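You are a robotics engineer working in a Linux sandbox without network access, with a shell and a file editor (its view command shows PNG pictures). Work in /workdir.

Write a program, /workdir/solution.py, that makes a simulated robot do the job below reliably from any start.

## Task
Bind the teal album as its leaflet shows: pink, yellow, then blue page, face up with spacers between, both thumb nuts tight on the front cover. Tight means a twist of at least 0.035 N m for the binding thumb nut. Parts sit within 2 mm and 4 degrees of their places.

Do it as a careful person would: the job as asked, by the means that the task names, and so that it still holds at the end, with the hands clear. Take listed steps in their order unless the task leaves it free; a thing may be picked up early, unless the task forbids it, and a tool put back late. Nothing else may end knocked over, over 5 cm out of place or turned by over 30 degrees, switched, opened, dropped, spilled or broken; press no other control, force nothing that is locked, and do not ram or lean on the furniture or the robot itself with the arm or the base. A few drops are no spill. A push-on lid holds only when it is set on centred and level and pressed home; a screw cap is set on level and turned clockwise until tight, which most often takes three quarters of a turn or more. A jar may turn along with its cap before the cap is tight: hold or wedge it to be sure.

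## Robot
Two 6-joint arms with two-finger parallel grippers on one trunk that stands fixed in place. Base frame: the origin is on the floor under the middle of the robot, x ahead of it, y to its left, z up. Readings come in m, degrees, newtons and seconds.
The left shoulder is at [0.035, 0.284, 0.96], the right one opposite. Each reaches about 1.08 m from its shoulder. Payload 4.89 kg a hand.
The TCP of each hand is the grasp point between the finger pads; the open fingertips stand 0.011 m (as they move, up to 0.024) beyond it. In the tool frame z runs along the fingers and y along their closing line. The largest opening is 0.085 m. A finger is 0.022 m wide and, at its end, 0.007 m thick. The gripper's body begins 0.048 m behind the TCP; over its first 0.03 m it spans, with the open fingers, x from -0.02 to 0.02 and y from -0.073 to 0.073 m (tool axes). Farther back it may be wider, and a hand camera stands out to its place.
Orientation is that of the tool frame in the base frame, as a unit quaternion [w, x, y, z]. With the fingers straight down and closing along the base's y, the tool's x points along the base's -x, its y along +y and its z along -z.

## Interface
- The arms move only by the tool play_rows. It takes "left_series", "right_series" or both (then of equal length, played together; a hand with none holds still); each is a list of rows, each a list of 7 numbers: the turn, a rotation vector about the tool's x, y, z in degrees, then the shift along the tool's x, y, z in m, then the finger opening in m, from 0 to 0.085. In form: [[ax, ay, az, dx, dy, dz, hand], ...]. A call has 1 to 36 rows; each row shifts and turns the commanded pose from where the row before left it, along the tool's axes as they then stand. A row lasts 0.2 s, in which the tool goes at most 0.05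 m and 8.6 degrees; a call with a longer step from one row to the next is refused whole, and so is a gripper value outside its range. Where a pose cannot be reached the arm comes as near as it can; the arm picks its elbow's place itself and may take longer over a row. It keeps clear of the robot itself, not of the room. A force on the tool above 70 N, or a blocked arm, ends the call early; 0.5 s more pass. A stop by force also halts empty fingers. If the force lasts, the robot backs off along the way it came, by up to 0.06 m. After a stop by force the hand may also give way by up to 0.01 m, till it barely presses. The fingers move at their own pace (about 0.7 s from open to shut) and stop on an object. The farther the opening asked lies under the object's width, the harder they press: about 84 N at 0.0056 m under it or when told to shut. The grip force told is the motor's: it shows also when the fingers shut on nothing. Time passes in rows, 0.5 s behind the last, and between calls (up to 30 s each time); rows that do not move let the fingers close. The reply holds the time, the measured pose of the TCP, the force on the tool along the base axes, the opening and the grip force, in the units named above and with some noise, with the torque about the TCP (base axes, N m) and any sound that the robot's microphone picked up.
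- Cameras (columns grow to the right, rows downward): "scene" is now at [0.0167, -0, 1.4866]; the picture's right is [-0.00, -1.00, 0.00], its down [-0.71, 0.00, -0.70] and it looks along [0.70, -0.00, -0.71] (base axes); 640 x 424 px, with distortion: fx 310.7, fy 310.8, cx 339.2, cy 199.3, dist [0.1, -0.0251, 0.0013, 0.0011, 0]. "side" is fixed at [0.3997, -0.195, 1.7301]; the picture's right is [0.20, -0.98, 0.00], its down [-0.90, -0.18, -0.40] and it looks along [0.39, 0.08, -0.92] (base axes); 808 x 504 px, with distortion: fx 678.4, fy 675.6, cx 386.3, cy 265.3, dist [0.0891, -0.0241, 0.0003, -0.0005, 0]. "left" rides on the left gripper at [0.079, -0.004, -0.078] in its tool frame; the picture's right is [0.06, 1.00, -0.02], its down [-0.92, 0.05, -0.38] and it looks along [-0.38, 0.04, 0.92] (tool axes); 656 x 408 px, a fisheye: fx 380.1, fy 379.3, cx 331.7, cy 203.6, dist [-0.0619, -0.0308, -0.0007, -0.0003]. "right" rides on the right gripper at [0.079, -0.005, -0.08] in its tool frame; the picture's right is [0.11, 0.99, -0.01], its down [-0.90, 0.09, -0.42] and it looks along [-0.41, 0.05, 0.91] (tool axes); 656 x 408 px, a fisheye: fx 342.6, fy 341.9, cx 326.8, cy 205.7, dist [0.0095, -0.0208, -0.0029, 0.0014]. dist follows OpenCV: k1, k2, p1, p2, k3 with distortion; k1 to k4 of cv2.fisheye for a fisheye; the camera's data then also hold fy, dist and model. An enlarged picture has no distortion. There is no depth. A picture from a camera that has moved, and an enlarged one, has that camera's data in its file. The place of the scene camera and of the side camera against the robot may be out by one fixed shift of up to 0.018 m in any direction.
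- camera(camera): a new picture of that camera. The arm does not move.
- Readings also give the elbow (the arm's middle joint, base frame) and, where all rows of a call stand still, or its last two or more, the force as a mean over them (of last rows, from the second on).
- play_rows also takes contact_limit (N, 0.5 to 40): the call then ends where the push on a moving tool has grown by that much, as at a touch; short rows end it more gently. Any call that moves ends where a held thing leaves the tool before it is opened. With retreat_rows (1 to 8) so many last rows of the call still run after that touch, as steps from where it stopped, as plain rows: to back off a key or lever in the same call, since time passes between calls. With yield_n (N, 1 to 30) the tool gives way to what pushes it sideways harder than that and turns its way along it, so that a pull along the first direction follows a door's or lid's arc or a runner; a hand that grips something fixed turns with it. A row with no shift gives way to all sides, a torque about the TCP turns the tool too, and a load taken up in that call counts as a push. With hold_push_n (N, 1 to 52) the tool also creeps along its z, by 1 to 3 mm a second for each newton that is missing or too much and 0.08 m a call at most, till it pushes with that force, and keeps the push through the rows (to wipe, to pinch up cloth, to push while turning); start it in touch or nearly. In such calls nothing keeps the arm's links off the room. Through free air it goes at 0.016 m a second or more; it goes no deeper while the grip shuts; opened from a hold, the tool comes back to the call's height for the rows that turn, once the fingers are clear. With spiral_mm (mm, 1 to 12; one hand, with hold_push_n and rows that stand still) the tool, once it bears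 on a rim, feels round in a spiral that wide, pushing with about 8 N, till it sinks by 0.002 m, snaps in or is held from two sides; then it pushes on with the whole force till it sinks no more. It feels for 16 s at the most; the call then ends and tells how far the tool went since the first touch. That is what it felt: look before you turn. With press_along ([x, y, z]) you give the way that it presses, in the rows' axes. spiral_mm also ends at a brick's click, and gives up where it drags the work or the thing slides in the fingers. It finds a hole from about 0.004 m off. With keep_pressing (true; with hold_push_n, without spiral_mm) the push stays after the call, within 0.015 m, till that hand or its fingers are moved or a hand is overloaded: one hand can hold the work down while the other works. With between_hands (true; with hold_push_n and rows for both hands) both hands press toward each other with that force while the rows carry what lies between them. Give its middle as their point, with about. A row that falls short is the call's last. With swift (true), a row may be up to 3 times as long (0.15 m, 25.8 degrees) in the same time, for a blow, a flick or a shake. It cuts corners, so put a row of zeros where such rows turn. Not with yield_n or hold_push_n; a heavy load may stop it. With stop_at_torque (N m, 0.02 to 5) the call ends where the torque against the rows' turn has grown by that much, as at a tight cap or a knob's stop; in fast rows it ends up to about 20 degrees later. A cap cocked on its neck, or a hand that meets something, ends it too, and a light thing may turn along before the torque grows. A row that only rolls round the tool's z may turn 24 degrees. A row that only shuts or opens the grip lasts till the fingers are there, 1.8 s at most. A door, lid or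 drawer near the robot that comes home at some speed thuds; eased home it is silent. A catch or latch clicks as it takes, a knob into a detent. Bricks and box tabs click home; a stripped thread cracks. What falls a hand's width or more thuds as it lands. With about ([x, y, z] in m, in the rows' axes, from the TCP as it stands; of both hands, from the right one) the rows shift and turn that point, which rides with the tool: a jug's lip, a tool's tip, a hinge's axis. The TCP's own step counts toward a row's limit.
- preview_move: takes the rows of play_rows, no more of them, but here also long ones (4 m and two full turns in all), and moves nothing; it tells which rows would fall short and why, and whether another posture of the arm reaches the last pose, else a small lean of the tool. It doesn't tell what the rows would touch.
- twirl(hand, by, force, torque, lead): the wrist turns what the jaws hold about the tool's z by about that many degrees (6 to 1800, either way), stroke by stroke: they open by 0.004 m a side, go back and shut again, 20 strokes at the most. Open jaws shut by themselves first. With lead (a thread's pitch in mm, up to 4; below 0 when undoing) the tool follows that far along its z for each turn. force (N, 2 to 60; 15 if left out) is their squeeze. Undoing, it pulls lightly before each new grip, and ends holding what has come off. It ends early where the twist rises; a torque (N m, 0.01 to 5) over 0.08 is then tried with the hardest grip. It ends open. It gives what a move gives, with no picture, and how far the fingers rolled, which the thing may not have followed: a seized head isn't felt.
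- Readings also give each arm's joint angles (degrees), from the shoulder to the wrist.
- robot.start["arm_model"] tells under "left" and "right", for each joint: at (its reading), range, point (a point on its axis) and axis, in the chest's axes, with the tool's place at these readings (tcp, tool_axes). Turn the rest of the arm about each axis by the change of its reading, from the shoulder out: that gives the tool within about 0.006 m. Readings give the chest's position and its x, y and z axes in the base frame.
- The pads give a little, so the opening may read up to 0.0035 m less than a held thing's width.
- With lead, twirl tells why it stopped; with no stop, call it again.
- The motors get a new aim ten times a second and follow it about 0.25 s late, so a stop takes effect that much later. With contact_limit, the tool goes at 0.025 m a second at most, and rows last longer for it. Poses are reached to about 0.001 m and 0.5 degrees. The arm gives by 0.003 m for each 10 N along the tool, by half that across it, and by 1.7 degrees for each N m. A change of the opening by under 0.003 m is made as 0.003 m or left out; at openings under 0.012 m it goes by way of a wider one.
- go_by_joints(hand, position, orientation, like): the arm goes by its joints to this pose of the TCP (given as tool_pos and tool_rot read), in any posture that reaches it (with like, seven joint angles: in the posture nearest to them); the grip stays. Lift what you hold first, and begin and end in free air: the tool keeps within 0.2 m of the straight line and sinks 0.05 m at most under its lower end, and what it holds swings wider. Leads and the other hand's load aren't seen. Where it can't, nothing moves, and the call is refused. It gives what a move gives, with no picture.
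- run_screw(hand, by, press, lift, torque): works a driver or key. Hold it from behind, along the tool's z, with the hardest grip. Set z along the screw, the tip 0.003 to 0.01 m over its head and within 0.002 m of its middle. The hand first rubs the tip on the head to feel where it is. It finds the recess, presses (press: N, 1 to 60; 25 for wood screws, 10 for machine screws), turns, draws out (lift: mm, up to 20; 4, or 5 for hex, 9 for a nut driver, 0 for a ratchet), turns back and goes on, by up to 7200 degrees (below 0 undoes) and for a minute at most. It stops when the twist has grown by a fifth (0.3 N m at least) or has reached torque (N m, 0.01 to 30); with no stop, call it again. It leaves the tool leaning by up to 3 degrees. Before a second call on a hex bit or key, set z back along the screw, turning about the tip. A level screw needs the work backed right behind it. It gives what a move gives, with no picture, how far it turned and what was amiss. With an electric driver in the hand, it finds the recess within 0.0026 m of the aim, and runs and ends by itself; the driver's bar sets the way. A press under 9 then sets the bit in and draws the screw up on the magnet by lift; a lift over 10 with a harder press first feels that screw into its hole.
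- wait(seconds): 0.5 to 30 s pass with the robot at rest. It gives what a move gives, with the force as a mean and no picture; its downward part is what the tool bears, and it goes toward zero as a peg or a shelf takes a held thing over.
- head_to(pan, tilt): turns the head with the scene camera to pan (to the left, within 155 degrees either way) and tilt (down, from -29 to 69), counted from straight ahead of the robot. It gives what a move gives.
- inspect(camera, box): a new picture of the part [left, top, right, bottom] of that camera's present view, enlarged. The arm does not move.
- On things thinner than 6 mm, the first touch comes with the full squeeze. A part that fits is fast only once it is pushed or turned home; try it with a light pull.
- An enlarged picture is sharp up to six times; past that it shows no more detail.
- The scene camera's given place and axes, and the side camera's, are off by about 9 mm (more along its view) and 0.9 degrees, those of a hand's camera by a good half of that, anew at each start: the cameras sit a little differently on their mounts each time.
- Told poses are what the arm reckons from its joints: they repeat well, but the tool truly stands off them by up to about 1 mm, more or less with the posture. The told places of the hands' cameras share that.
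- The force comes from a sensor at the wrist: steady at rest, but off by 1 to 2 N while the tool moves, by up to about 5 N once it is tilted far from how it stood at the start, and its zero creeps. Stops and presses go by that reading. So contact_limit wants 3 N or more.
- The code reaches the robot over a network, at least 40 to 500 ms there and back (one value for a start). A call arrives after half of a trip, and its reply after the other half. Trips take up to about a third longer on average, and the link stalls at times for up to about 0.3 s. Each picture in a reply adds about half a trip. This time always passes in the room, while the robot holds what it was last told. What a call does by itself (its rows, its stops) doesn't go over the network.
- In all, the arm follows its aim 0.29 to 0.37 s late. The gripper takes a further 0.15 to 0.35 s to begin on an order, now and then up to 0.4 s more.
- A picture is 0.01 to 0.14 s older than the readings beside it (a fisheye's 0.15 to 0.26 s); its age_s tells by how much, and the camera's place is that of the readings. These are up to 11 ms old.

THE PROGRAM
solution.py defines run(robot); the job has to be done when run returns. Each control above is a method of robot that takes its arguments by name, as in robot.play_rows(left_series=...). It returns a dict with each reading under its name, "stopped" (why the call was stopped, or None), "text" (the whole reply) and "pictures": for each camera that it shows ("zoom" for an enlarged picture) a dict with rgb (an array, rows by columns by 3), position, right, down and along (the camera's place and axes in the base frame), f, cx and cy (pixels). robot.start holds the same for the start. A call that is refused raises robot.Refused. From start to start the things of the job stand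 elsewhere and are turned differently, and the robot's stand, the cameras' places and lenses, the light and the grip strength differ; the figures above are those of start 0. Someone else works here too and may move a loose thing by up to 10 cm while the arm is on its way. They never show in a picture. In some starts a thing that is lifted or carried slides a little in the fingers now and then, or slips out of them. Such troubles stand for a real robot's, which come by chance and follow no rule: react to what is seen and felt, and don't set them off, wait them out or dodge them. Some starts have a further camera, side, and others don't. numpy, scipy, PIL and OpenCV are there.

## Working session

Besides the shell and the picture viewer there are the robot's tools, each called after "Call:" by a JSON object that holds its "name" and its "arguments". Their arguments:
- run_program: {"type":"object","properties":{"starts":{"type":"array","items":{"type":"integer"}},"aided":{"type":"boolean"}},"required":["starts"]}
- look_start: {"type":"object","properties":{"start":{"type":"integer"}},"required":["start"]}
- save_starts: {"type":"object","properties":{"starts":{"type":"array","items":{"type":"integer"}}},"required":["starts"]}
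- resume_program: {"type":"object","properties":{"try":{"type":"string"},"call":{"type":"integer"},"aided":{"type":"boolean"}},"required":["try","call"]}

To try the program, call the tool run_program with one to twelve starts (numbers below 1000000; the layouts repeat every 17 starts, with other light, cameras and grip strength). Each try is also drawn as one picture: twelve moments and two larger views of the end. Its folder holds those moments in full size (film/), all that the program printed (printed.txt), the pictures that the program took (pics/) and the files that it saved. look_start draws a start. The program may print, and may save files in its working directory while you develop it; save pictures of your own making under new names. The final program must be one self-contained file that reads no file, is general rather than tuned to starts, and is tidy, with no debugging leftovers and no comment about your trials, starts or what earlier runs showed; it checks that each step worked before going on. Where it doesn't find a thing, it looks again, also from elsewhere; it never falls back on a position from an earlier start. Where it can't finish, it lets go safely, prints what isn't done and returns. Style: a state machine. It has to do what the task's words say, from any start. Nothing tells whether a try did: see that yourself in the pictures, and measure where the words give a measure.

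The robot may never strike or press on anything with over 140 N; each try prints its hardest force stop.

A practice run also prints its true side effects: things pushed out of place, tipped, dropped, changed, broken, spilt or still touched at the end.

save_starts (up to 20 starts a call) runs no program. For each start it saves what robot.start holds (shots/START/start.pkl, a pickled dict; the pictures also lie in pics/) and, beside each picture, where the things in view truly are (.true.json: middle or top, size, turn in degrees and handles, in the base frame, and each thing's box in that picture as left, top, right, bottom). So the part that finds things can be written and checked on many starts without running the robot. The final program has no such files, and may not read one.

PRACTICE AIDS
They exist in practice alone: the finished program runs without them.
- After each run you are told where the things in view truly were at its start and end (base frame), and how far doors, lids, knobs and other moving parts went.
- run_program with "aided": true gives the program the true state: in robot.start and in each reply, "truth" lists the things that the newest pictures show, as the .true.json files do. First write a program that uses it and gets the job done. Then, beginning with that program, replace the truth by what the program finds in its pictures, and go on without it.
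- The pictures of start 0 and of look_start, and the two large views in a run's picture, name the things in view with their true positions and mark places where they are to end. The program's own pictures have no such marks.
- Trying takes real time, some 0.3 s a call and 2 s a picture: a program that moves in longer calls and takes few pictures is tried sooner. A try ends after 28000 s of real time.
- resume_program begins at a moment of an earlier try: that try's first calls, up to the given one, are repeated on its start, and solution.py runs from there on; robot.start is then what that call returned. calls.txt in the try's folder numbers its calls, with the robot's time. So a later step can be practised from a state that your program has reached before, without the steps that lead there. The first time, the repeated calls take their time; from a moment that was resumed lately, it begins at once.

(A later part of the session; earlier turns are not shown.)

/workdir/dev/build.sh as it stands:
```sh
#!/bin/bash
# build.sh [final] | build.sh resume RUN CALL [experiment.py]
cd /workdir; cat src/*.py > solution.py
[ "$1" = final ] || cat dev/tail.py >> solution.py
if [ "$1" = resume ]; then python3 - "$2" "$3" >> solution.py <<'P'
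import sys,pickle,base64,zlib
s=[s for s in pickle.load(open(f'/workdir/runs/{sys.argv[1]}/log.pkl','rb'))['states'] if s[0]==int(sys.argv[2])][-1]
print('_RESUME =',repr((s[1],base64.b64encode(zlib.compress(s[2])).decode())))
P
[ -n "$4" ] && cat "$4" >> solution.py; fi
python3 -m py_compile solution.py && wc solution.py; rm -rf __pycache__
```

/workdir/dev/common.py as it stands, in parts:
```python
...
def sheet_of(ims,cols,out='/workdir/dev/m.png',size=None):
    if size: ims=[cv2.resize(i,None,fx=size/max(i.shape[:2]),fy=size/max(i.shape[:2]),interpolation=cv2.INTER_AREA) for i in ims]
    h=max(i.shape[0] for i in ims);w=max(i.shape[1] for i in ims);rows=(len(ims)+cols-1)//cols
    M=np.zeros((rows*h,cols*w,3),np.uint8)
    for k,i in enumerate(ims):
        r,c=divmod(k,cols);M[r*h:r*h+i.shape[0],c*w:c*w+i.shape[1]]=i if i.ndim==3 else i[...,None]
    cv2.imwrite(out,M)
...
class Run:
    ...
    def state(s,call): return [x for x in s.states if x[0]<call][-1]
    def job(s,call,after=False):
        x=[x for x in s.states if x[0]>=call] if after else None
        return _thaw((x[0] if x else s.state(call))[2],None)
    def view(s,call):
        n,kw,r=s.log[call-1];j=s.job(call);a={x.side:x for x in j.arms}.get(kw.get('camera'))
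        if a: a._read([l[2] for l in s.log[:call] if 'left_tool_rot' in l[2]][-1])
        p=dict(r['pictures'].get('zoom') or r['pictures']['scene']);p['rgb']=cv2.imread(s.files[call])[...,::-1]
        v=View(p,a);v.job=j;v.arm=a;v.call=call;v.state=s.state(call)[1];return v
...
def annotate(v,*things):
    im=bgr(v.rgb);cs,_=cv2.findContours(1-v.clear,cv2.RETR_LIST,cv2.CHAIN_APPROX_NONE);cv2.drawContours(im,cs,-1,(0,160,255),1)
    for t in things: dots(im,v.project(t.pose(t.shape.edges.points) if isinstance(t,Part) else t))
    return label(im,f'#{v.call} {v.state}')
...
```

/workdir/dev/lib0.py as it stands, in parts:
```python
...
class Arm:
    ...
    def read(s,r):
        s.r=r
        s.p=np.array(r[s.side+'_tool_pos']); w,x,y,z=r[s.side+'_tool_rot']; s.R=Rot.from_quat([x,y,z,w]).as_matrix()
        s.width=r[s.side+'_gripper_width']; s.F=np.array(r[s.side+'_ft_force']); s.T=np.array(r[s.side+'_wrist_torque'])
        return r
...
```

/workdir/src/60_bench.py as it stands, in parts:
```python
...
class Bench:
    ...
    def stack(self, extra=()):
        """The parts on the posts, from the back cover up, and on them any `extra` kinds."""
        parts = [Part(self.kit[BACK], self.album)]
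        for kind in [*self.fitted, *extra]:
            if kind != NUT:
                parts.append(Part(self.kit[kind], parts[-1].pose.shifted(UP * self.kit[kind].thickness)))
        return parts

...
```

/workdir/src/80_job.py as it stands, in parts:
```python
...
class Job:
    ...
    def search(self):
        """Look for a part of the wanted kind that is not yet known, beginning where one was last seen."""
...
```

Call:
{"name": "run_program", "arguments": {"starts": [0,1,3,7,9,11,12,13,14,15,19,21], "aided": true}}

```text
start 0: the program ran to its end; ended at 1429 s after 568 calls; force stops 0; side effects: none; picture: runs/026_start0/film.png
truly, at the start (base frame, m): spacer strip middle [0.599, 0.218, 0.752], turned 171.0 degrees; pink album page middle [0.94, -0.141, 0.753], turned -45.0 degrees; spacer strip middle [0.665, 0.323, 0.746], turned -55.0 degrees; yellow album page middle [0.61, 0.048, 0.753], turned -48.0 degrees; spacer strip middle [0.931, -0.329, 0.752], turned 27.0 degrees; blue album page middle [0.7, 0.129, 0.753], turned -51.0 degrees; spacer strip middle [0.999, -0.247, 0.752], turned 155.0 degrees; album front cover middle [0.854, -0.238, 0.753], turned 141.0 degrees; binding thumb nut middle [0.69, -0.087, 0.753], turned 24.0 degrees; binding thumb nut middle [0.729, -0.147, 0.753], turned -25.0 degrees; album leaflet middle [0.936, 0.179, 0.875], turned -41.0 degrees; album back cover middle [0.794, -0.032, 0.773], turned -48.0 degrees; album parts board middle [0.775, -0.047, 0.745], turned -48.0 degrees
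truly, at the end (base frame, m): spacer strip middle [0.749, 0.005, 0.755], turned 132.0 degrees; pink album page middle [0.784, -0.034, 0.763], turned -49.0 degrees; spacer strip middle [0.749, 0.005, 0.784], turned 131.0 degrees; yellow album page middle [0.783, -0.035, 0.773], turned -49.0 degrees; spacer strip middle [0.749, 0.005, 0.764], turned 131.0 degrees; blue album page middle [0.783, -0.034, 0.783], turned -49.0 degrees; spacer strip middle [0.749, 0.005, 0.774], turned 131.0 degrees; album front cover middle [0.785, -0.036, 0.793], turned -49.0 degrees; binding thumb nut middle [0.77, 0.023, 0.797], turned 47.0 degrees; binding thumb nut middle [0.729, -0.013, 0.797], turned -13.0 degrees; yellow t-shirt middle [0.484, 0.806, 0.744], its own corners (two of the hem, then the upper outer ends) [[0.431, 0.557, 0.744], [0.231, 0.782, 0.745], [0.407, 1.045, 0.745], [0.713, 0.701, 0.745]], the middle of its top edge [0.619, 0.926, 0.744], 100% lying open
ALIGN, spacer: INJECTED DROP 1/15
ALIGN, yellow page: INJECTED DROP 7/8
ALIGN, blue page: INJECTED DROP 2/7
ALIGN, spacer: INJECTED DROP 21/25
ALIGN, thumb nut: INJECTED DROP 1/6
Thumb nut 1 took a twist of 0.11 N m.
ALIGN, thumb nut: INJECTED DROP 3/6
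Thumb nut 2 took a twist of 0.19 N m.
The album is bound and both thumb nuts are tight.

start 1: the program ran to its end; ended at 2067 s after 739 calls; force stops 0; side effects: none; picture: runs/026_start1/film.png
truly, at the start (base frame, m): spacer strip middle [0.351, 0.247, 0.742], turned 123.0 degrees; pink album page middle [0.877, 0.007, 0.749], turned -38.0 degrees; spacer strip middle [0.486, 0.371, 0.746], turned 88.0 degrees; yellow album page middle [0.518, 0.16, 0.749], turned -41.0 degrees; spacer strip middle [0.87, -0.161, 0.748], turned 150.0 degrees; blue album page middle [0.597, 0.251, 0.749], turned -44.0 degrees; spacer strip middle [0.992, -0.08, 0.748], turned -73.0 degrees; album front cover middle [0.798, -0.075, 0.75], turned 140.0 degrees; binding thumb nut middle [0.588, 0.042, 0.75], turned -9.0 degrees; binding thumb nut middle [0.647, -0.003, 0.75], turned 44.0 degrees; album leaflet middle [0.817, 0.361, 0.871], turned -44.0 degrees; album parts board middle [0.698, 0.083, 0.741], turned -41.0 degrees; album back cover middle [0.714, 0.099, 0.77], turned -41.0 degrees
truly, at the end (base frame, m): spacer strip middle [0.673, 0.137, 0.761], turned 136.0 degrees; pink album page middle [0.709, 0.101, 0.76], turned -44.0 degrees; spacer strip middle [0.672, 0.137, 0.751], turned 135.0 degrees; yellow album page middle [0.709, 0.101, 0.769], turned -44.0 degrees; spacer strip middle [0.672, 0.137, 0.77], turned 136.0 degrees; blue album page middle [0.709, 0.102, 0.779], turned -44.0 degrees; spacer strip middle [0.672, 0.137, 0.78], turned 136.0 degrees; album front cover middle [0.71, 0.099, 0.789], turned -45.0 degrees; binding thumb nut middle [0.654, 0.118, 0.792], turned 65.0 degrees; binding thumb nut middle [0.691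, 0.156, 0.792], turned 151.0 degrees; yellow t-shirt middle [0.301, 0.892, 0.741], its own corners (two of the hem, then the upper outer ends) [[0.28, 0.639, 0.74], [0.053, 0.836, 0.741], [0.194, 1.12, 0.742], [0.542, 0.817, 0.742]], the middle of its top edge [0.42, 1.028, 0.74], 100% lying open
ALIGN, spacer: INJECTED DROP 4/9
ALIGN, spacer: INJECTED DROP 5/10
ALIGN, blue page: INJECTED DROP 2/7
ALIGN, spacer: the arm stopped (stopped in row 15 (left hand): the held thing left the tool; the commanded pose is now the measured one)
ALIGN, thumb nut: INJECTED DROP 5/6
SEARCH, thumb nut: it is nowhere to be seen
MOUNT, thumb nut: it did not go over the tip
MOUNT, thumb nut: it did not go over the tip
MOUNT, thumb nut: it did not go over the tip
Thumb nut 1 took a twist of 0.14 N m.
ALIGN, thumb nut: INJECTED DROP 3/4
Thumb nut 2 took a twist of 0.17 N m.
The album is bound and both thumb nuts are tight.

start 3: the program ran to its end; ended at 1483 s after 606 calls; force stops 0; side effects: none; picture: runs/026_start3/film.png
truly, at the start (base frame, m): spacer strip middle [0.49, 0.248, 0.741], turned 57.0 degrees; pink album page middle [0.944, -0.066, 0.745], turned -40.0 degrees; spacer strip middle [0.577, 0.32, 0.742], turned -4.0 degrees; yellow album page middle [0.595, 0.1, 0.745], turned -43.0 degrees; spacer strip middle [0.943, -0.252, 0.744], turned -38.0 degrees; blue album page middle [0.678, 0.187, 0.745], turned -46.0 degrees; spacer strip middle [1.05, -0.134, 0.744], turned -154.0 degrees; album front cover middle [0.854, -0.203, 0.745], turned -146.0 degrees; binding thumb nut middle [0.687, -0.013, 0.745], turned 85.0 degrees; binding thumb nut middle [0.745, -0.11, 0.745], turned 20.0 degrees; album parts board middle [0.77, 0.017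, 0.737], turned -43.0 degrees; album back cover middle [0.787, 0.032, 0.766], turned -43.0 degrees; album leaflet middle [0.937, 0.213, 0.867], turned -42.0 degrees
truly, at the end (base frame, m): spacer strip middle [0.751, 0.068, 0.747], turned 135.0 degrees; pink album page middle [0.788, 0.032, 0.755], turned -45.0 degrees; spacer strip middle [0.751, 0.068, 0.756], turned -45.0 degrees; yellow album page middle [0.788, 0.032, 0.765], turned -44.0 degrees; spacer strip middle [0.751, 0.068, 0.766], turned 136.0 degrees; blue album page middle [0.788, 0.031, 0.775], turned -44.0 degrees; spacer strip middle [0.751, 0.068, 0.776], turned -44.0 degrees; album front cover middle [0.79, 0.029, 0.785], turned -45.0 degrees; binding thumb nut middle [0.77, 0.087, 0.789], turned 45.0 degrees; binding thumb nut middle [0.732, 0.049, 0.789], turned -45.0 degrees; yellow t-shirt middle [0.408, 0.841, 0.736], its own corners (two of the hem, then the upper outer ends) [[0.376, 0.589, 0.736], [0.158, 0.796, 0.737], [0.31, 1.073, 0.737], [0.645, 0.757, 0.737]], the middle of its top edge [0.532, 0.972, 0.736], 100% lying open
ALIGN, spacer: INJECTED DROP 9/11
ALIGN, pink page: INJECTED DROP 5/6
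ALIGN, spacer: INJECTED DROP 6/9
GRASP, yellow page: the arm stopped (stopped in row 3 (left hand): the held thing left the tool; the commanded pose is now the measured one)
ALIGN, yellow page: INJECTED DROP 3/8
ALIGN, spacer: INJECTED DROP 7/13
ALIGN, thumb nut: INJECTED DROP 3/6
Thumb nut 1 took a twist of 0.13 N m.
ALIGN, thumb nut: INJECTED DROP 5/6
Thumb nut 2 took a twist of 0.17 N m.
The album is bound and both thumb nuts are tight.

start 7: the program ran to its end; ended at 2190 s after 496 calls; force stops 0; side effects: al spacer2 was dropped, not set down; picture: runs/026_start7/film.png
truly, at the start (base frame, m): spacer strip middle [0.428, 0.237, 0.742], turned -29.0 degrees; pink album page middle [0.894, 0.006, 0.745], turned -36.0 degrees; spacer strip middle [0.545, 0.394, 0.738], turned -116.0 degrees; yellow album page middle [0.537, 0.137, 0.745], turned -39.0 degrees; spacer strip middle [0.771, -0.157, 0.738], turned 50.0 degrees; blue album page middle [0.614, 0.232, 0.745], turned -42.0 degrees; spacer strip middle [1.016, -0.103, 0.741], turned -55.0 degrees; album front cover middle [0.818, -0.103, 0.745], turned -42.0 degrees; binding thumb nut middle [0.614, 0.018, 0.745], turned -16.0 degrees; binding thumb nut middle [0.703, -0.065, 0.745], turned -74.0 degrees; album parts board middle [0.716, 0.072, 0.737], turned -39.0 degrees; album back cover middle [0.732, 0.089, 0.765], turned -39.0 degrees
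truly, at the end (base frame, m): spacer strip middle [0.69, 0.121, 0.747], turned 142.0 degrees; pink album page middle [0.73, 0.088, 0.755], turned -38.0 degrees; spacer strip middle [0.689, 0.12, 0.756], turned -38.0 degrees; yellow album page middle [0.73, 0.089, 0.764], turned -38.0 degrees; spacer strip middle [0.673, 0.14, 0.748], turned 62.0 degrees; blue album page middle [0.73, 0.089, 0.774], turned -37.0 degrees; spacer strip middle [0.69, 0.12, 0.766], turned 142.0 degrees; album front cover middle [0.818, -0.103, 0.745], turned -42.0 degrees; binding thumb nut middle [0.614, 0.018, 0.745], turned -16.0 degrees; binding thumb nut middle [0.703, -0.065, 0.745], turned -74.0 degrees
CALIBRATE, spacer: the pictures of the cover disagree
ALIGN, spacer: INJECTED DROP 6/9
ALIGN, spacer: INJECTED DROP 3/11
ALIGN, yellow page: INJECTED DROP 6/8
ALIGN, spacer: INJECTED DROP 11/13
EXAMINE, spacer: it is not where it was seen
EXAMINE, spacer: it is not where it was seen
EXAMINE, spacer: it is not where it was seen
EXAMINE, spacer: it is not where it was seen
EXAMINE, spacer: it is not where it was seen
EXAMINE, spacer: it is not where it was seen
EXAMINE, spacer: it is not where it was seen
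EXAMINE, spacer: it is not where it was seen
SEARCH, spacer: it is nowhere to be seen
EXAMINE, spacer: it is not where it was seen
EXAMINE, spacer: it is not where it was seen
EXAMINE, spacer: it is not where it was seen
EXAMINE, spacer: it is not where it was seen
SEARCH, spacer: it is nowhere to be seen
EXAMINE, spacer: it is not where it was seen
SEARCH, spacer: it is nowhere to be seen
EXAMINE, spacer: it is not where it was seen
EXAMINE, spacer: it is not where it was seen
EXAMINE, spacer: it is not where it was seen
Not done: spacer, front cover, thumb nut, thumb nut

start 9: the program ran to its end; ended at 1377 s after 604 calls; force stops 0; side effects: none; picture: runs/026_start9/film.png
truly, at the start (base frame, m): spacer strip middle [0.414, 0.277, 0.739], turned -164.0 degrees; pink album page middle [0.869, -0.006, 0.742], turned -38.0 degrees; spacer strip middle [0.354, 0.209, 0.739], turned -94.0 degrees; yellow album page middle [0.517, 0.141, 0.742], turned -41.0 degrees; spacer strip middle [0.872, -0.18, 0.741], turned -14.0 degrees; blue album page middle [0.598, 0.233, 0.742], turned -44.0 degrees; spacer strip middle [0.96, -0.073, 0.741], turned 122.0 degrees; album front cover middle [0.767, -0.095, 0.742], turned 166.0 degrees; binding thumb nut middle [0.565, 0.031, 0.742], turned -133.0 degrees; binding thumb nut middle [0.628, -0.002, 0.742], turned -122.0 degrees; album back cover middle [0.711, 0.084, 0.762], turned -41.0 degrees; album parts board middle [0.693, 0.067, 0.734], turned -41.0 degrees; album leaflet middle [0.898, 0.241, 0.864], turned -37.0 degrees
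truly, at the end (base frame, m): spacer strip middle [0.671, 0.118, 0.753], turned 137.0 degrees; pink album page middle [0.706, 0.083, 0.752], turned -43.0 degrees; spacer strip middle [0.67, 0.118, 0.744], turned -43.0 degrees; yellow album page middle [0.707, 0.084, 0.761], turned -43.0 degrees; spacer strip middle [0.67, 0.117, 0.762], turned -43.0 degrees; blue album page middle [0.706, 0.083, 0.77], turned -43.0 degrees; spacer strip middle [0.67, 0.117, 0.772], turned -43.0 degrees; album front cover middle [0.708, 0.082, 0.78], turned -43.0 degrees; binding thumb nut middle [0.688, 0.136, 0.784], turned -124.0 degrees; binding thumb nut middle [0.653, 0.099, 0.784], turned 163.0 degrees; yellow t-shirt middle [0.302, 0.878, 0.734], its own corners (two of the hem, then the upper outer ends) [[0.279, 0.625, 0.733], [0.054, 0.824, 0.734], [0.196, 1.107, 0.735], [0.542, 0.802, 0.735]], the middle of its top edge [0.421, 1.013, 0.733], 100% lying open
ALIGN, spacer: INJECTED DROP 3/10
ALIGN, pink page: INJECTED DROP 2/6
ALIGN, yellow page: INJECTED DROP 3/8
ALIGN, spacer: INJECTED DROP 1/13
ALIGN, blue page: INJECTED DROP 6/7
GRASP, spacer: it is no longer between the fingers
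GRASP, spacer: it is no longer between the fingers
ALIGN, spacer: INJECTED DROP 13/26
ALIGN, thumb nut: INJECTED DROP 5/7
Thumb nut 1 took a twist of 0.12 N m.
ALIGN, thumb nut: INJECTED DROP 5/5
Thumb nut 2 took a twist of 0.10 N m.
The album is bound and both thumb nuts are tight.

start 11: the program ran to its end; ended at 1339 s after 528 calls; force stops 0; side effects: none; picture: runs/026_start11/film.png
truly, at the start (base frame, m): spacer strip middle [0.521, 0.286, 0.751], turned 12.0 degrees; pink album page middle [0.887, -0.063, 0.752], turned -40.0 degrees; spacer strip middle [0.569, 0.347, 0.75], turned -47.0 degrees; yellow album page middle [0.53, 0.107, 0.752], turned -43.0 degrees; spacer strip middle [0.923, -0.242, 0.751], turned 38.0 degrees; blue album page middle [0.614, 0.195, 0.752], turned -46.0 degrees; spacer strip middle [1.012, -0.112, 0.751], turned 171.0 degrees; album front cover middle [0.787, -0.137, 0.752], turned 148.0 degrees; binding thumb nut middle [0.617, 0.018, 0.752], turned 67.0 degrees; binding thumb nut middle [0.669, -0.075, 0.752], turned -41.0 degrees; album back cover middle [0.727, 0.037, 0.773], turned -43.0 degrees; album parts board middle [0.709, 0.021, 0.744], turned -43.0 degrees; album leaflet middle [0.869, 0.272, 0.874], turned -41.0 degrees
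truly, at the end (base frame, m): spacer strip middle [0.685, 0.073, 0.754], turned 137.0 degrees; pink album page middle [0.722, 0.038, 0.762], turned -43.0 degrees; spacer strip middle [0.685, 0.073, 0.763], turned -43.0 degrees; yellow album page middle [0.722, 0.038, 0.772], turned -43.0 degrees; spacer strip middle [0.685, 0.073, 0.773], turned 138.0 degrees; blue album page middle [0.723, 0.038, 0.782], turned -42.0 degrees; spacer strip middle [0.685, 0.073, 0.783], turned 138.0 degrees; album front cover middle [0.725, 0.036, 0.792], turned -42.0 degrees; binding thumb nut middle [0.703, 0.093, 0.796], turned 114.0 degrees; binding thumb nut middle [0.667, 0.053, 0.796], turned -1.0 degrees; yellow t-shirt middle [0.347, 0.846, 0.744], its own corners (two of the hem, then the upper outer ends) [[0.315, 0.594, 0.743], [0.097, 0.801, 0.744], [0.25, 1.078, 0.745], [0.584, 0.761, 0.745]], the middle of its top edge [0.471, 0.977, 0.743], 100% lying open
ALIGN, thumb nut: INJECTED DROP 5/5
Thumb nut 1 took a twist of 0.18 N m.
ALIGN, thumb nut: INJECTED DROP 2/6
Thumb nut 2 took a twist of 0.22 N m.
The album is bound and both thumb nuts are tight.

start 12: the program ran to its end; ended at 1318 s after 572 calls; force stops 0; side effects: none; picture: runs/026_start12/film.png
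truly, at the start (base frame, m): spacer strip middle [0.447, -0.148, 0.744], turned -170.0 degrees; pink album page middle [0.677, -0.642, 0.747], turned -82.0 degrees; spacer strip middle [0.632, -0.194, 0.746], turned -80.0 degrees; yellow album page middle [0.522, -0.3, 0.747], turned -85.0 degrees; spacer strip middle [0.601, -0.783, 0.746], turned -59.0 degrees; blue album page middle [0.647, -0.289, 0.747], turned -88.0 degrees; spacer strip middle [0.761, -0.808, 0.74], turned 84.0 degrees; album front cover middle [0.538, -0.651, 0.747], turned 106.0 degrees; binding thumb nut middle [0.48, -0.462, 0.747], turned 33.0 degrees; binding thumb nut middle [0.493, -0.56, 0.747], turned -52.0 degrees; album parts board middle [0.599, -0.471, 0.739], turned -85.0 degrees; album back cover middle [0.624, -0.471, 0.767], turned -85.0 degrees
truly, at the end (base frame, m): spacer strip middle [0.615, -0.42, 0.749], turned 96.0 degrees; pink album page middle [0.62, -0.47, 0.757], turned -84.0 degrees; spacer strip middle [0.614, -0.42, 0.758], turned -84.0 degrees; yellow album page middle [0.62, -0.47, 0.766], turned -84.0 degrees; spacer strip middle [0.615, -0.42, 0.767], turned -84.0 degrees; blue album page middle [0.62, -0.47, 0.776], turned -84.0 degrees; spacer strip middle [0.615, -0.42, 0.777], turned 96.0 degrees; album front cover middle [0.62, -0.472, 0.785], turned -84.0 degrees; binding thumb nut middle [0.641, -0.417, 0.789], turned 147.0 degrees; binding thumb nut middle [0.589, -0.423, 0.789], turned 139.0 degrees
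ALIGN, spacer: INJECTED DROP 1/7
EXAMINE, spacer: it is not where it was seen
SEARCH, spacer: it is nowhere to be seen
ALIGN, spacer: INJECTED DROP 5/13
ALIGN, spacer: INJECTED DROP 5/14
ALIGN, front cover: the arm stopped (stopped in row 6 (right hand): the held thing left the tool; the commanded pose is now the measured one)
ALIGN, thumb nut: INJECTED DROP 5/7
Thumb nut 1 took a twist of 0.22 N m.
ALIGN, thumb nut: INJECTED DROP 2/7
Thumb nut 2 took a twist of 0.19 N m.
The album is bound and both thumb nuts are tight.

start 13: the program ran to its end; ended at 1688 s after 683 calls; force stops 0; side effects: none; picture: runs/026_start13/film.png
truly, at the start (base frame, m): spacer strip middle [0.448, 0.147, 0.746], turned 87.0 degrees; pink album page middle [0.837, -0.206, 0.749], turned -44.0 degrees; spacer strip middle [0.529, 0.218, 0.746], turned -5.0 degrees; yellow album page middle [0.502, -0.025, 0.749], turned -47.0 degrees; spacer strip middle [0.809, -0.434, 0.748], turned 17.0 degrees; blue album page middle [0.59, 0.058, 0.749], turned -50.0 degrees; spacer strip middle [0.963, -0.316, 0.746], turned 84.0 degrees; album front cover middle [0.744, -0.269, 0.75], turned 134.0 degrees; binding thumb nut middle [0.563, -0.152, 0.75], turned -81.0 degrees; binding thumb nut middle [0.622, -0.205, 0.75], turned -139.0 degrees; album parts board middle [0.67, -0.116, 0.741], turned -47.0 degrees; album back cover middle [0.688, -0.101, 0.77], turned -47.0 degrees; album leaflet middle [0.888, 0.063, 0.871], turned -46.0 degrees
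truly, at the end (base frame, m): spacer strip middle [0.621, -0.01, 0.751], turned 123.0 degrees; pink album page middle [0.65, -0.054, 0.76], turned -57.0 degrees; spacer strip middle [0.621, -0.011, 0.78], turned -57.0 degrees; yellow album page middle [0.65, -0.054, 0.769], turned -57.0 degrees; spacer strip middle [0.621, -0.011, 0.761], turned 123.0 degrees; blue album page middle [0.65, -0.054, 0.779], turned -56.0 degrees; spacer strip middle [0.621, -0.011, 0.77], turned 124.0 degrees; album front cover middle [0.651, -0.056, 0.789], turned -57.0 degrees; binding thumb nut middle [0.644, 0.004, 0.793], turned -26.0 degrees; binding thumb nut middle [0.598, -0.026, 0.793], turned -112.0 degrees
GRASP, spacer: it is no longer between the fingers
ALIGN, spacer: INJECTED DROP 6/9
ALIGN, spacer: INJECTED DROP 13/16
GRASP, spacer: a finger landed on something
GRASP, spacer: a finger landed on something
GRASP, spacer: a finger landed on something
ALIGN, yellow page: INJECTED DROP 6/6
ALIGN, front cover: INJECTED DROP 3/24
ALIGN, thumb nut: INJECTED DROP 5/7
Thumb nut 1 took a twist of 0.20 N m.
ALIGN, thumb nut: INJECTED DROP 1/7
Thumb nut 2 took a twist of 0.26 N m.
The album is bound and both thumb nuts are tight.

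start 14: the program ran to its end; ended at 1611 s after 615 calls; force stops 0; side effects: none; picture: runs/026_start14/film.png
truly, at the start (base frame, m): spacer strip middle [0.356, 0.049, 0.744], turned -163.0 degrees; pink album page middle [0.845, -0.225, 0.747], turned -46.0 degrees; spacer strip middle [0.503, 0.097, 0.746], turned 126.0 degrees; yellow album page middle [0.514, -0.041, 0.747], turned -49.0 degrees; spacer strip middle [0.835, -0.389, 0.746], turned -114.0 degrees; blue album page middle [0.612, 0.044, 0.747], turned -52.0 degrees; spacer strip middle [0.953, -0.296, 0.746], turned 29.0 degrees; album front cover middle [0.745, -0.289, 0.748], turned -46.0 degrees; binding thumb nut middle [0.593, -0.177, 0.748], turned -104.0 degrees; binding thumb nut middle [0.632, -0.21, 0.748], turned 171.0 degrees; album parts board middle [0.68, -0.133, 0.739], turned -49.0 degrees
truly, at the end (base frame, m): spacer strip middle [0.662, -0.078, 0.749], turned -52.0 degrees; pink album page middle [0.695, -0.12, 0.758], turned -52.0 degrees; spacer strip middle [0.663, -0.079, 0.759], turned 128.0 degrees; yellow album page middle [0.695, -0.121, 0.768], turned -52.0 degrees; spacer strip middle [0.663, -0.078, 0.769], turned -52.0 degrees; blue album page middle [0.695, -0.12, 0.778], turned -52.0 degrees; spacer strip middle [0.662, -0.078, 0.779], turned 128.0 degrees; album front cover middle [0.697, -0.123, 0.788], turned -52.0 degrees; binding thumb nut middle [0.684, -0.061, 0.792], turned -55.0 degrees; binding thumb nut middle [0.641, -0.095, 0.792], turned -171.0 degrees; yellow t-shirt middle [0.399, 0.723, 0.739], its own corners (two of the hem, then the upper outer ends) [[0.343, 0.474, 0.738], [0.146, 0.702, 0.739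], [0.325, 0.963, 0.74], [0.627, 0.615, 0.74]], the middle of its top edge [0.535, 0.841, 0.738], 100% lying open
ALIGN, spacer: INJECTED DROP 4/7
ALIGN, blue page: INJECTED DROP 7/7
ALIGN, spacer: INJECTED DROP 5/14
GRASP, front cover: it is no longer between the fingers
ALIGN, thumb nut: INJECTED DROP 3/6
Thumb nut 1 took a twist of 0.29 N m.
ALIGN, thumb nut: INJECTED DROP 4/5
SEARCH, thumb nut: it is nowhere to be seen
Thumb nut 2 took a twist of 0.20 N m.
The album is bound and both thumb nuts are tight.

start 15: the program ran to its end; ended at 1512 s after 615 calls; force stops 0; side effects: none; picture: runs/026_start15/film.png
truly, at the start (base frame, m): spacer strip middle [0.432, 0.179, 0.757], turned 99.0 degrees; pink album page middle [0.78, -0.151, 0.758], turned -45.0 degrees; spacer strip middle [0.514, 0.233, 0.757], turned 122.0 degrees; yellow album page middle [0.444, 0.037, 0.758], turned -48.0 degrees; spacer strip middle [0.765, -0.315, 0.757], turned 119.0 degrees; blue album page middle [0.538, 0.12, 0.758], turned -51.0 degrees; spacer strip middle [0.931, -0.21, 0.755], turned -153.0 degrees; album front cover middle [0.679, -0.239, 0.759], turned 132.0 degrees; binding thumb nut middle [0.47, -0.076, 0.759], turned 23.0 degrees; binding thumb nut middle [0.553, -0.145, 0.759], turned 116.0 degrees; album leaflet middle [0.839, 0.099, 0.88], turned -49.0 degrees; album parts board middle [0.613, -0.057, 0.75], turned -48.0 degrees; album back cover middle [0.632, -0.043, 0.779], turned -48.0 degrees
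truly, at the end (base frame, m): spacer strip middle [0.594, -0.004, 0.76], turned 128.0 degrees; pink album page middle [0.626, -0.045, 0.769], turned -52.0 degrees; spacer strip middle [0.593, -0.004, 0.78], turned 128.0 degrees; yellow album page middle [0.626, -0.045, 0.778], turned -52.0 degrees; spacer strip middle [0.593, -0.004, 0.77], turned 128.0 degrees; blue album page middle [0.626, -0.045, 0.788], turned -52.0 degrees; spacer strip middle [0.594, -0.004, 0.789], turned 128.0 degrees; album front cover middle [0.627, -0.047, 0.799], turned -52.0 degrees; binding thumb nut middle [0.615, 0.013, 0.802], turned -130.0 degrees; binding thumb nut middle [0.572, -0.021, 0.802], turned 0.0 degrees; yellow t-shirt middle [0.319, 0.794, 0.75], its own corners (two of the hem, then the upper outer ends) [[0.267, 0.545, 0.749], [0.066, 0.77, 0.75], [0.241, 1.033, 0.751], [0.548, 0.69, 0.751]], the middle of its top edge [0.453, 0.914, 0.749], 100% lying open
ALIGN, spacer: INJECTED DROP 3/7
ALIGN, spacer: INJECTED DROP 7/13
ALIGN, spacer: INJECTED DROP 7/7
ALIGN, spacer: INJECTED DROP 5/14
ALIGN, front cover: INJECTED DROP 6/24
ALIGN, thumb nut: INJECTED DROP 6/7
Thumb nut 1 took a twist of 0.26 N m.
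ALIGN, thumb nut: INJECTED DROP 1/6
Thumb nut 2 took a twist of 0.25 N m.
The album is bound and both thumb nuts are tight.

start 19: the program ran to its end; ended at 1311 s after 575 calls; force stops 0; side effects: none; picture: runs/026_start19/film.png
truly, at the start (base frame, m): spacer strip middle [0.381, 0.309, 0.753], turned -128.0 degrees; pink album page middle [0.832, 0.047, 0.756], turned -37.0 degrees; spacer strip middle [0.436, 0.42, 0.75], turned -87.0 degrees; yellow album page middle [0.485, 0.179, 0.756], turned -40.0 degrees; spacer strip middle [0.824, -0.173, 0.755], turned -125.0 degrees; blue album page middle [0.562, 0.272, 0.756], turned -43.0 degrees; spacer strip middle [0.876, -0.158, 0.753], turned -125.0 degrees; album front cover middle [0.743, -0.04, 0.757], turned 139.0 degrees; binding thumb nut middle [0.561, 0.056, 0.757], turned -69.0 degrees; binding thumb nut middle [0.607, 0.005, 0.757], turned 86.0 degrees; album leaflet middle [0.853, 0.327, 0.879], turned -42.0 degrees; album parts board middle [0.659, 0.113, 0.749], turned -40.0 degrees; album back cover middle [0.675, 0.129, 0.776], turned -40.0 degrees; phrase stamp leaflet middle [1.077, 0.427, 0.879], turned -40.0 degrees
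truly, at the end (base frame, m): spacer strip middle [0.639, 0.157, 0.767], turned -41.0 degrees; pink album page middle [0.676, 0.125, 0.767], turned -41.0 degrees; spacer strip middle [0.639, 0.158, 0.758], turned -41.0 degrees; yellow album page middle [0.676, 0.125, 0.776], turned -41.0 degrees; spacer strip middle [0.639, 0.158, 0.786], turned 139.0 degrees; blue album page middle [0.676, 0.126, 0.785], turned -41.0 degrees; spacer strip middle [0.639, 0.158, 0.777], turned -41.0 degrees; album front cover middle [0.678, 0.124, 0.795], turned -41.0 degrees; binding thumb nut middle [0.656, 0.177, 0.798], turned -120.0 degrees; binding thumb nut middle [0.622, 0.138, 0.798], turned -14.0 degrees; yellow t-shirt middle [0.245, 0.913, 0.748], its own corners (two of the hem, then the upper outer ends) [[0.23, 0.659, 0.748], [-0.002, 0.852, 0.749], [0.133, 1.138, 0.749], [0.487, 0.843, 0.749]], the middle of its top edge [0.361, 1.051, 0.748], 100% lying open
ALIGN, spacer: INJECTED DROP 7/9
ALIGN, spacer: INJECTED DROP 14/14
ALIGN, blue page: INJECTED DROP 4/7
ALIGN, spacer: INJECTED DROP 11/14
ALIGN, thumb nut: INJECTED DROP 3/6
Thumb nut 1 took a twist of 0.13 N m.
ALIGN, thumb nut: INJECTED DROP 3/5
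Thumb nut 2 took a twist of 0.14 N m.
The album is bound and both thumb nuts are tight.

start 21: the program ran to its end; ended at 1233 s after 530 calls; force stops 0; side effects: none; picture: runs/026_start21/film.png
truly, at the start (base frame, m): spacer strip middle [0.443, 0.37, 0.735], turned 122.0 degrees; pink album page middle [0.857, 0.018, 0.741], turned -37.0 degrees; spacer strip middle [0.339, 0.242, 0.738], turned 8.0 degrees; yellow album page middle [0.496, 0.157, 0.741], turned -40.0 degrees; spacer strip middle [0.864, -0.225, 0.738], turned 169.0 degrees; blue album page middle [0.576, 0.252, 0.741], turned -43.0 degrees; spacer strip middle [0.945, -0.071, 0.74], turned -53.0 degrees; album front cover middle [0.796, -0.099, 0.742], turned -58.0 degrees; binding thumb nut middle [0.585, 0.011, 0.742], turned 115.0 degrees; binding thumb nut middle [0.66, -0.045, 0.742], turned -172.0 degrees; album leaflet middle [0.832, 0.292, 0.863], turned -42.0 degrees; album back cover middle [0.694, 0.104, 0.762], turned -40.0 degrees; album parts board middle [0.677, 0.087, 0.734], turned -40.0 degrees
truly, at the end (base frame, m): spacer strip middle [0.651, 0.138, 0.743], turned 140.0 degrees; pink album page middle [0.691, 0.103, 0.752], turned -40.0 degrees; spacer strip middle [0.65, 0.138, 0.753], turned -40.0 degrees; yellow album page middle [0.691, 0.104, 0.762], turned -40.0 degrees; spacer strip middle [0.651, 0.138, 0.763], turned 140.0 degrees; blue album page middle [0.691, 0.103, 0.772], turned -40.0 degrees; spacer strip middle [0.651, 0.138, 0.773], turned 140.0 degrees; album front cover middle [0.693, 0.102, 0.782], turned -40.0 degrees; binding thumb nut middle [0.669, 0.159, 0.786], turned 108.0 degrees; binding thumb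 nut middle [0.633, 0.116, 0.786], turned -164.0 degrees; yellow t-shirt middle [0.265, 0.888, 0.733], its own corners (two of the hem, then the upper outer ends) [[0.249, 0.634, 0.733], [0.018, 0.827, 0.733], [0.153, 1.113, 0.734], [0.506, 0.818, 0.734]], the middle of its top edge [0.38, 1.026, 0.732], 100% lying open
GRASP, pink page: the arm stopped (stopped in row 3 (left hand): the held thing left the tool; the commanded pose is now the measured one)
ALIGN, spacer: INJECTED DROP 4/10
ALIGN, blue page: INJECTED DROP 6/7
ALIGN, thumb nut: INJECTED DROP 4/7
Thumb nut 1 took a twist of 0.17 N m.
ALIGN, thumb nut: INJECTED DROP 1/7
Thumb nut 2 took a twist of 0.14 N m.
The album is bound and both thumb nuts are tight.
```

```bash
cd /workdir/dev; ./build.sh >/dev/null; sed -n '/DROP 11\/13/,+14p' ../runs/026_start7/notes.txt | cut -c1-110;  head -7 ../runs/026_start7/notes.txt | cut -c1-150; echo; sed -n '/DROP 13\/16/,+34p' ../runs/026_start13/notes.txt | grep -vE "RECOVER|CHOOSE" | cut -c1-150; python3 - <<'E'
from common import *
import re
ims=[]
r=Run('026_start7'); t=open(r.dir+'/notes.txt').read(); c0=int(re.search(r'DROP 11/13\n#(\d+)',t)[1])
vs=[c for c in sorted(r.files) if c>c0]
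for c in vs[:2]+[c for c in vs if r.state(c)[1]=='EXAMINE'][:3]:
    v=r.view(c); ims.append(annotate(v,v.job.part))
r=Run('026_start13'); t=open(r.dir+'/notes.txt').read(); c0=int(re.search(r'DROP 13/16\n#(\d+)',t)[1])
for c in [c for c in sorted(r.files) if c>c0][:10]:
    v=r.view(c); ims.append(annotate(v,v.job.part,v.job.bench.stack()[-1]))
sheet_of(ims,5,size=380)
E
```

```text
   > ALIGN, spacer: INJECTED DROP 11/13
#255 t585 cpu65 RECOVER spacer right w0.0 F[0.17 0.23 0.15] hold [-0.7 -0.5 18.6] tilt 0.3
#257 t589 cpu65 CHOOSE spacer right w25.9 F[0.1  0.18 0.13]
#257 t589 cpu65 SEARCH spacer right w25.9 F[0.1  0.18 0.13]
#262 t634 cpu109 EXAMINE spacer left w84.8 F[-0.69  0.37 -0.17]
   > EXAMINE, spacer: it is not where it was seen
#264 t648 cpu110 RECOVER spacer left w84.8 F[-0.36  0.09 -0.8 ]
#265 t650 cpu110 CHOOSE spacer left w84.8 F[-0.55  0.35 -0.8 ]
#265 t650 cpu110 SEARCH spacer left w84.8 F[-0.55  0.35 -0.8 ]
#271 t718 cpu207 EXAMINE spacer left w84.8 F[-0.47  0.25 -0.3 ]
   > EXAMINE, spacer: it is not where it was seen
#273 t751 cpu209 RECOVER spacer left w84.8 F[-0.24  0.12 -0.77]
#274 t754 cpu209 CHOOSE spacer left w84.8 F[-0.24  0.55 -0.89]
#274 t754 cpu209 SEARCH spacer left w84.8 F[-0.24  0.55 -0.89]
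#280 t816 cpu296 EXAMINE spacer left w84.8 F[-0.52 -0.13 -0.6 ]
#0 t0 cpu0 ORIENT spacer 
#4 t9 cpu1 CALIBRATE spacer 
   > CALIBRATE, spacer: the pictures of the cover disagree
#19 t35 cpu1 RECOVER spacer right w85.1 F[0.22 0.17 0.3 ]
#19 t35 cpu1 ORIENT spacer right w85.1 F[0.22 0.17 0.3 ]
#23 t44 cpu1 CALIBRATE spacer 
#58 t110 cpu4 SURVEY spacer left w85.1 F[-0.31  0.23  0.14] album [690.  122.  742.8] -38.8

   > ALIGN, spacer: INJECTED DROP 13/16
#144 t331 cpu25 SEARCH spacer right w26.9 F[-0.2  -0.06  0.18]
#146 t333 cpu28 EXAMINE spacer right w85.3 F[-0.46  0.03 -0.02]
#148 t340 cpu28 GRASP spacer right w85.3 F[-0.26  0.07  0.37]
   #154 stopped in row 11 (right hand): the force on the tool changed by as much as was asked; the commanded p
   > GRASP, spacer: a finger landed on something
#156 t353 cpu29 EXAMINE spacer right w25.8 F[-0.1  0.2 -0.8]
#159 t366 cpu35 GRASP spacer left w85.3 F[-0.29 -0.11 -0.22]
   #165 stopped in row 5 (left hand): the force on the tool changed by as much as was asked; the commanded pos
   > GRASP, spacer: a finger landed on something
#167 t386 cpu37 EXAMINE spacer left w25.5 F[-0.4  0.5 -0.8]
#169 t393 cpu43 GRASP spacer left w85.3 F[-0.5   0.   -0.39]
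   #175 stopped in row 11 (left hand): the force on the tool changed by as much as was asked; the commanded po
   > GRASP, spacer: a finger landed on something
#177 t416 cpu44 EXAMINE spacer left w21.8 F[-0.7  0.7 -1.5]
#179 t423 cpu50 GRASP spacer left w85.3 F[-0.37  0.2  -0.22]
#179 t423 cpu50 NUDGE spacer left w85.3 F[-0.37  0.2  -0.22]
#194 t468 cpu52 EXAMINE spacer right w0.0 F[-0.3  0.1  0. ]
#196 t470 cpu54 GRASP spacer right w84.7 F[-0.11 -0.02  0.05]
#204 t486 cpu54 ALIGN spacer right w17.7 F[-0.3  0.3 -0.1] hold [ 0.1 -0.1 17.3] tilt 0.2
#210 t494 cpu56 RELOCATE spacer right w17.7 F[-0.12  0.18  0.26] hold [ 0.8 -0.  16.3] tilt 0.3
#213 t498 cpu57 ALIGN spacer right w17.7 F[-0.45  0.13 -0.8 ] hold [ 0.8 -0.  16.3] tilt 0.3
#215 t504 cpu58 THREAD spacer right w17.7 F[-0.01 -0.27  0.08] hold [ 0.8  0.  16.4] tilt 0.2 album [621.4  -8.4 748. ] -53.4
#227 t535 cpu58 VERIFY spacer right w26.9 F[-0.9 -0.1 -0.3]
#229 t538 cpu59 SURVEY yellow page right w85.3 F[-0.52  0.59 -0.24] album [621.6  -9.  748.6] -53.2
```

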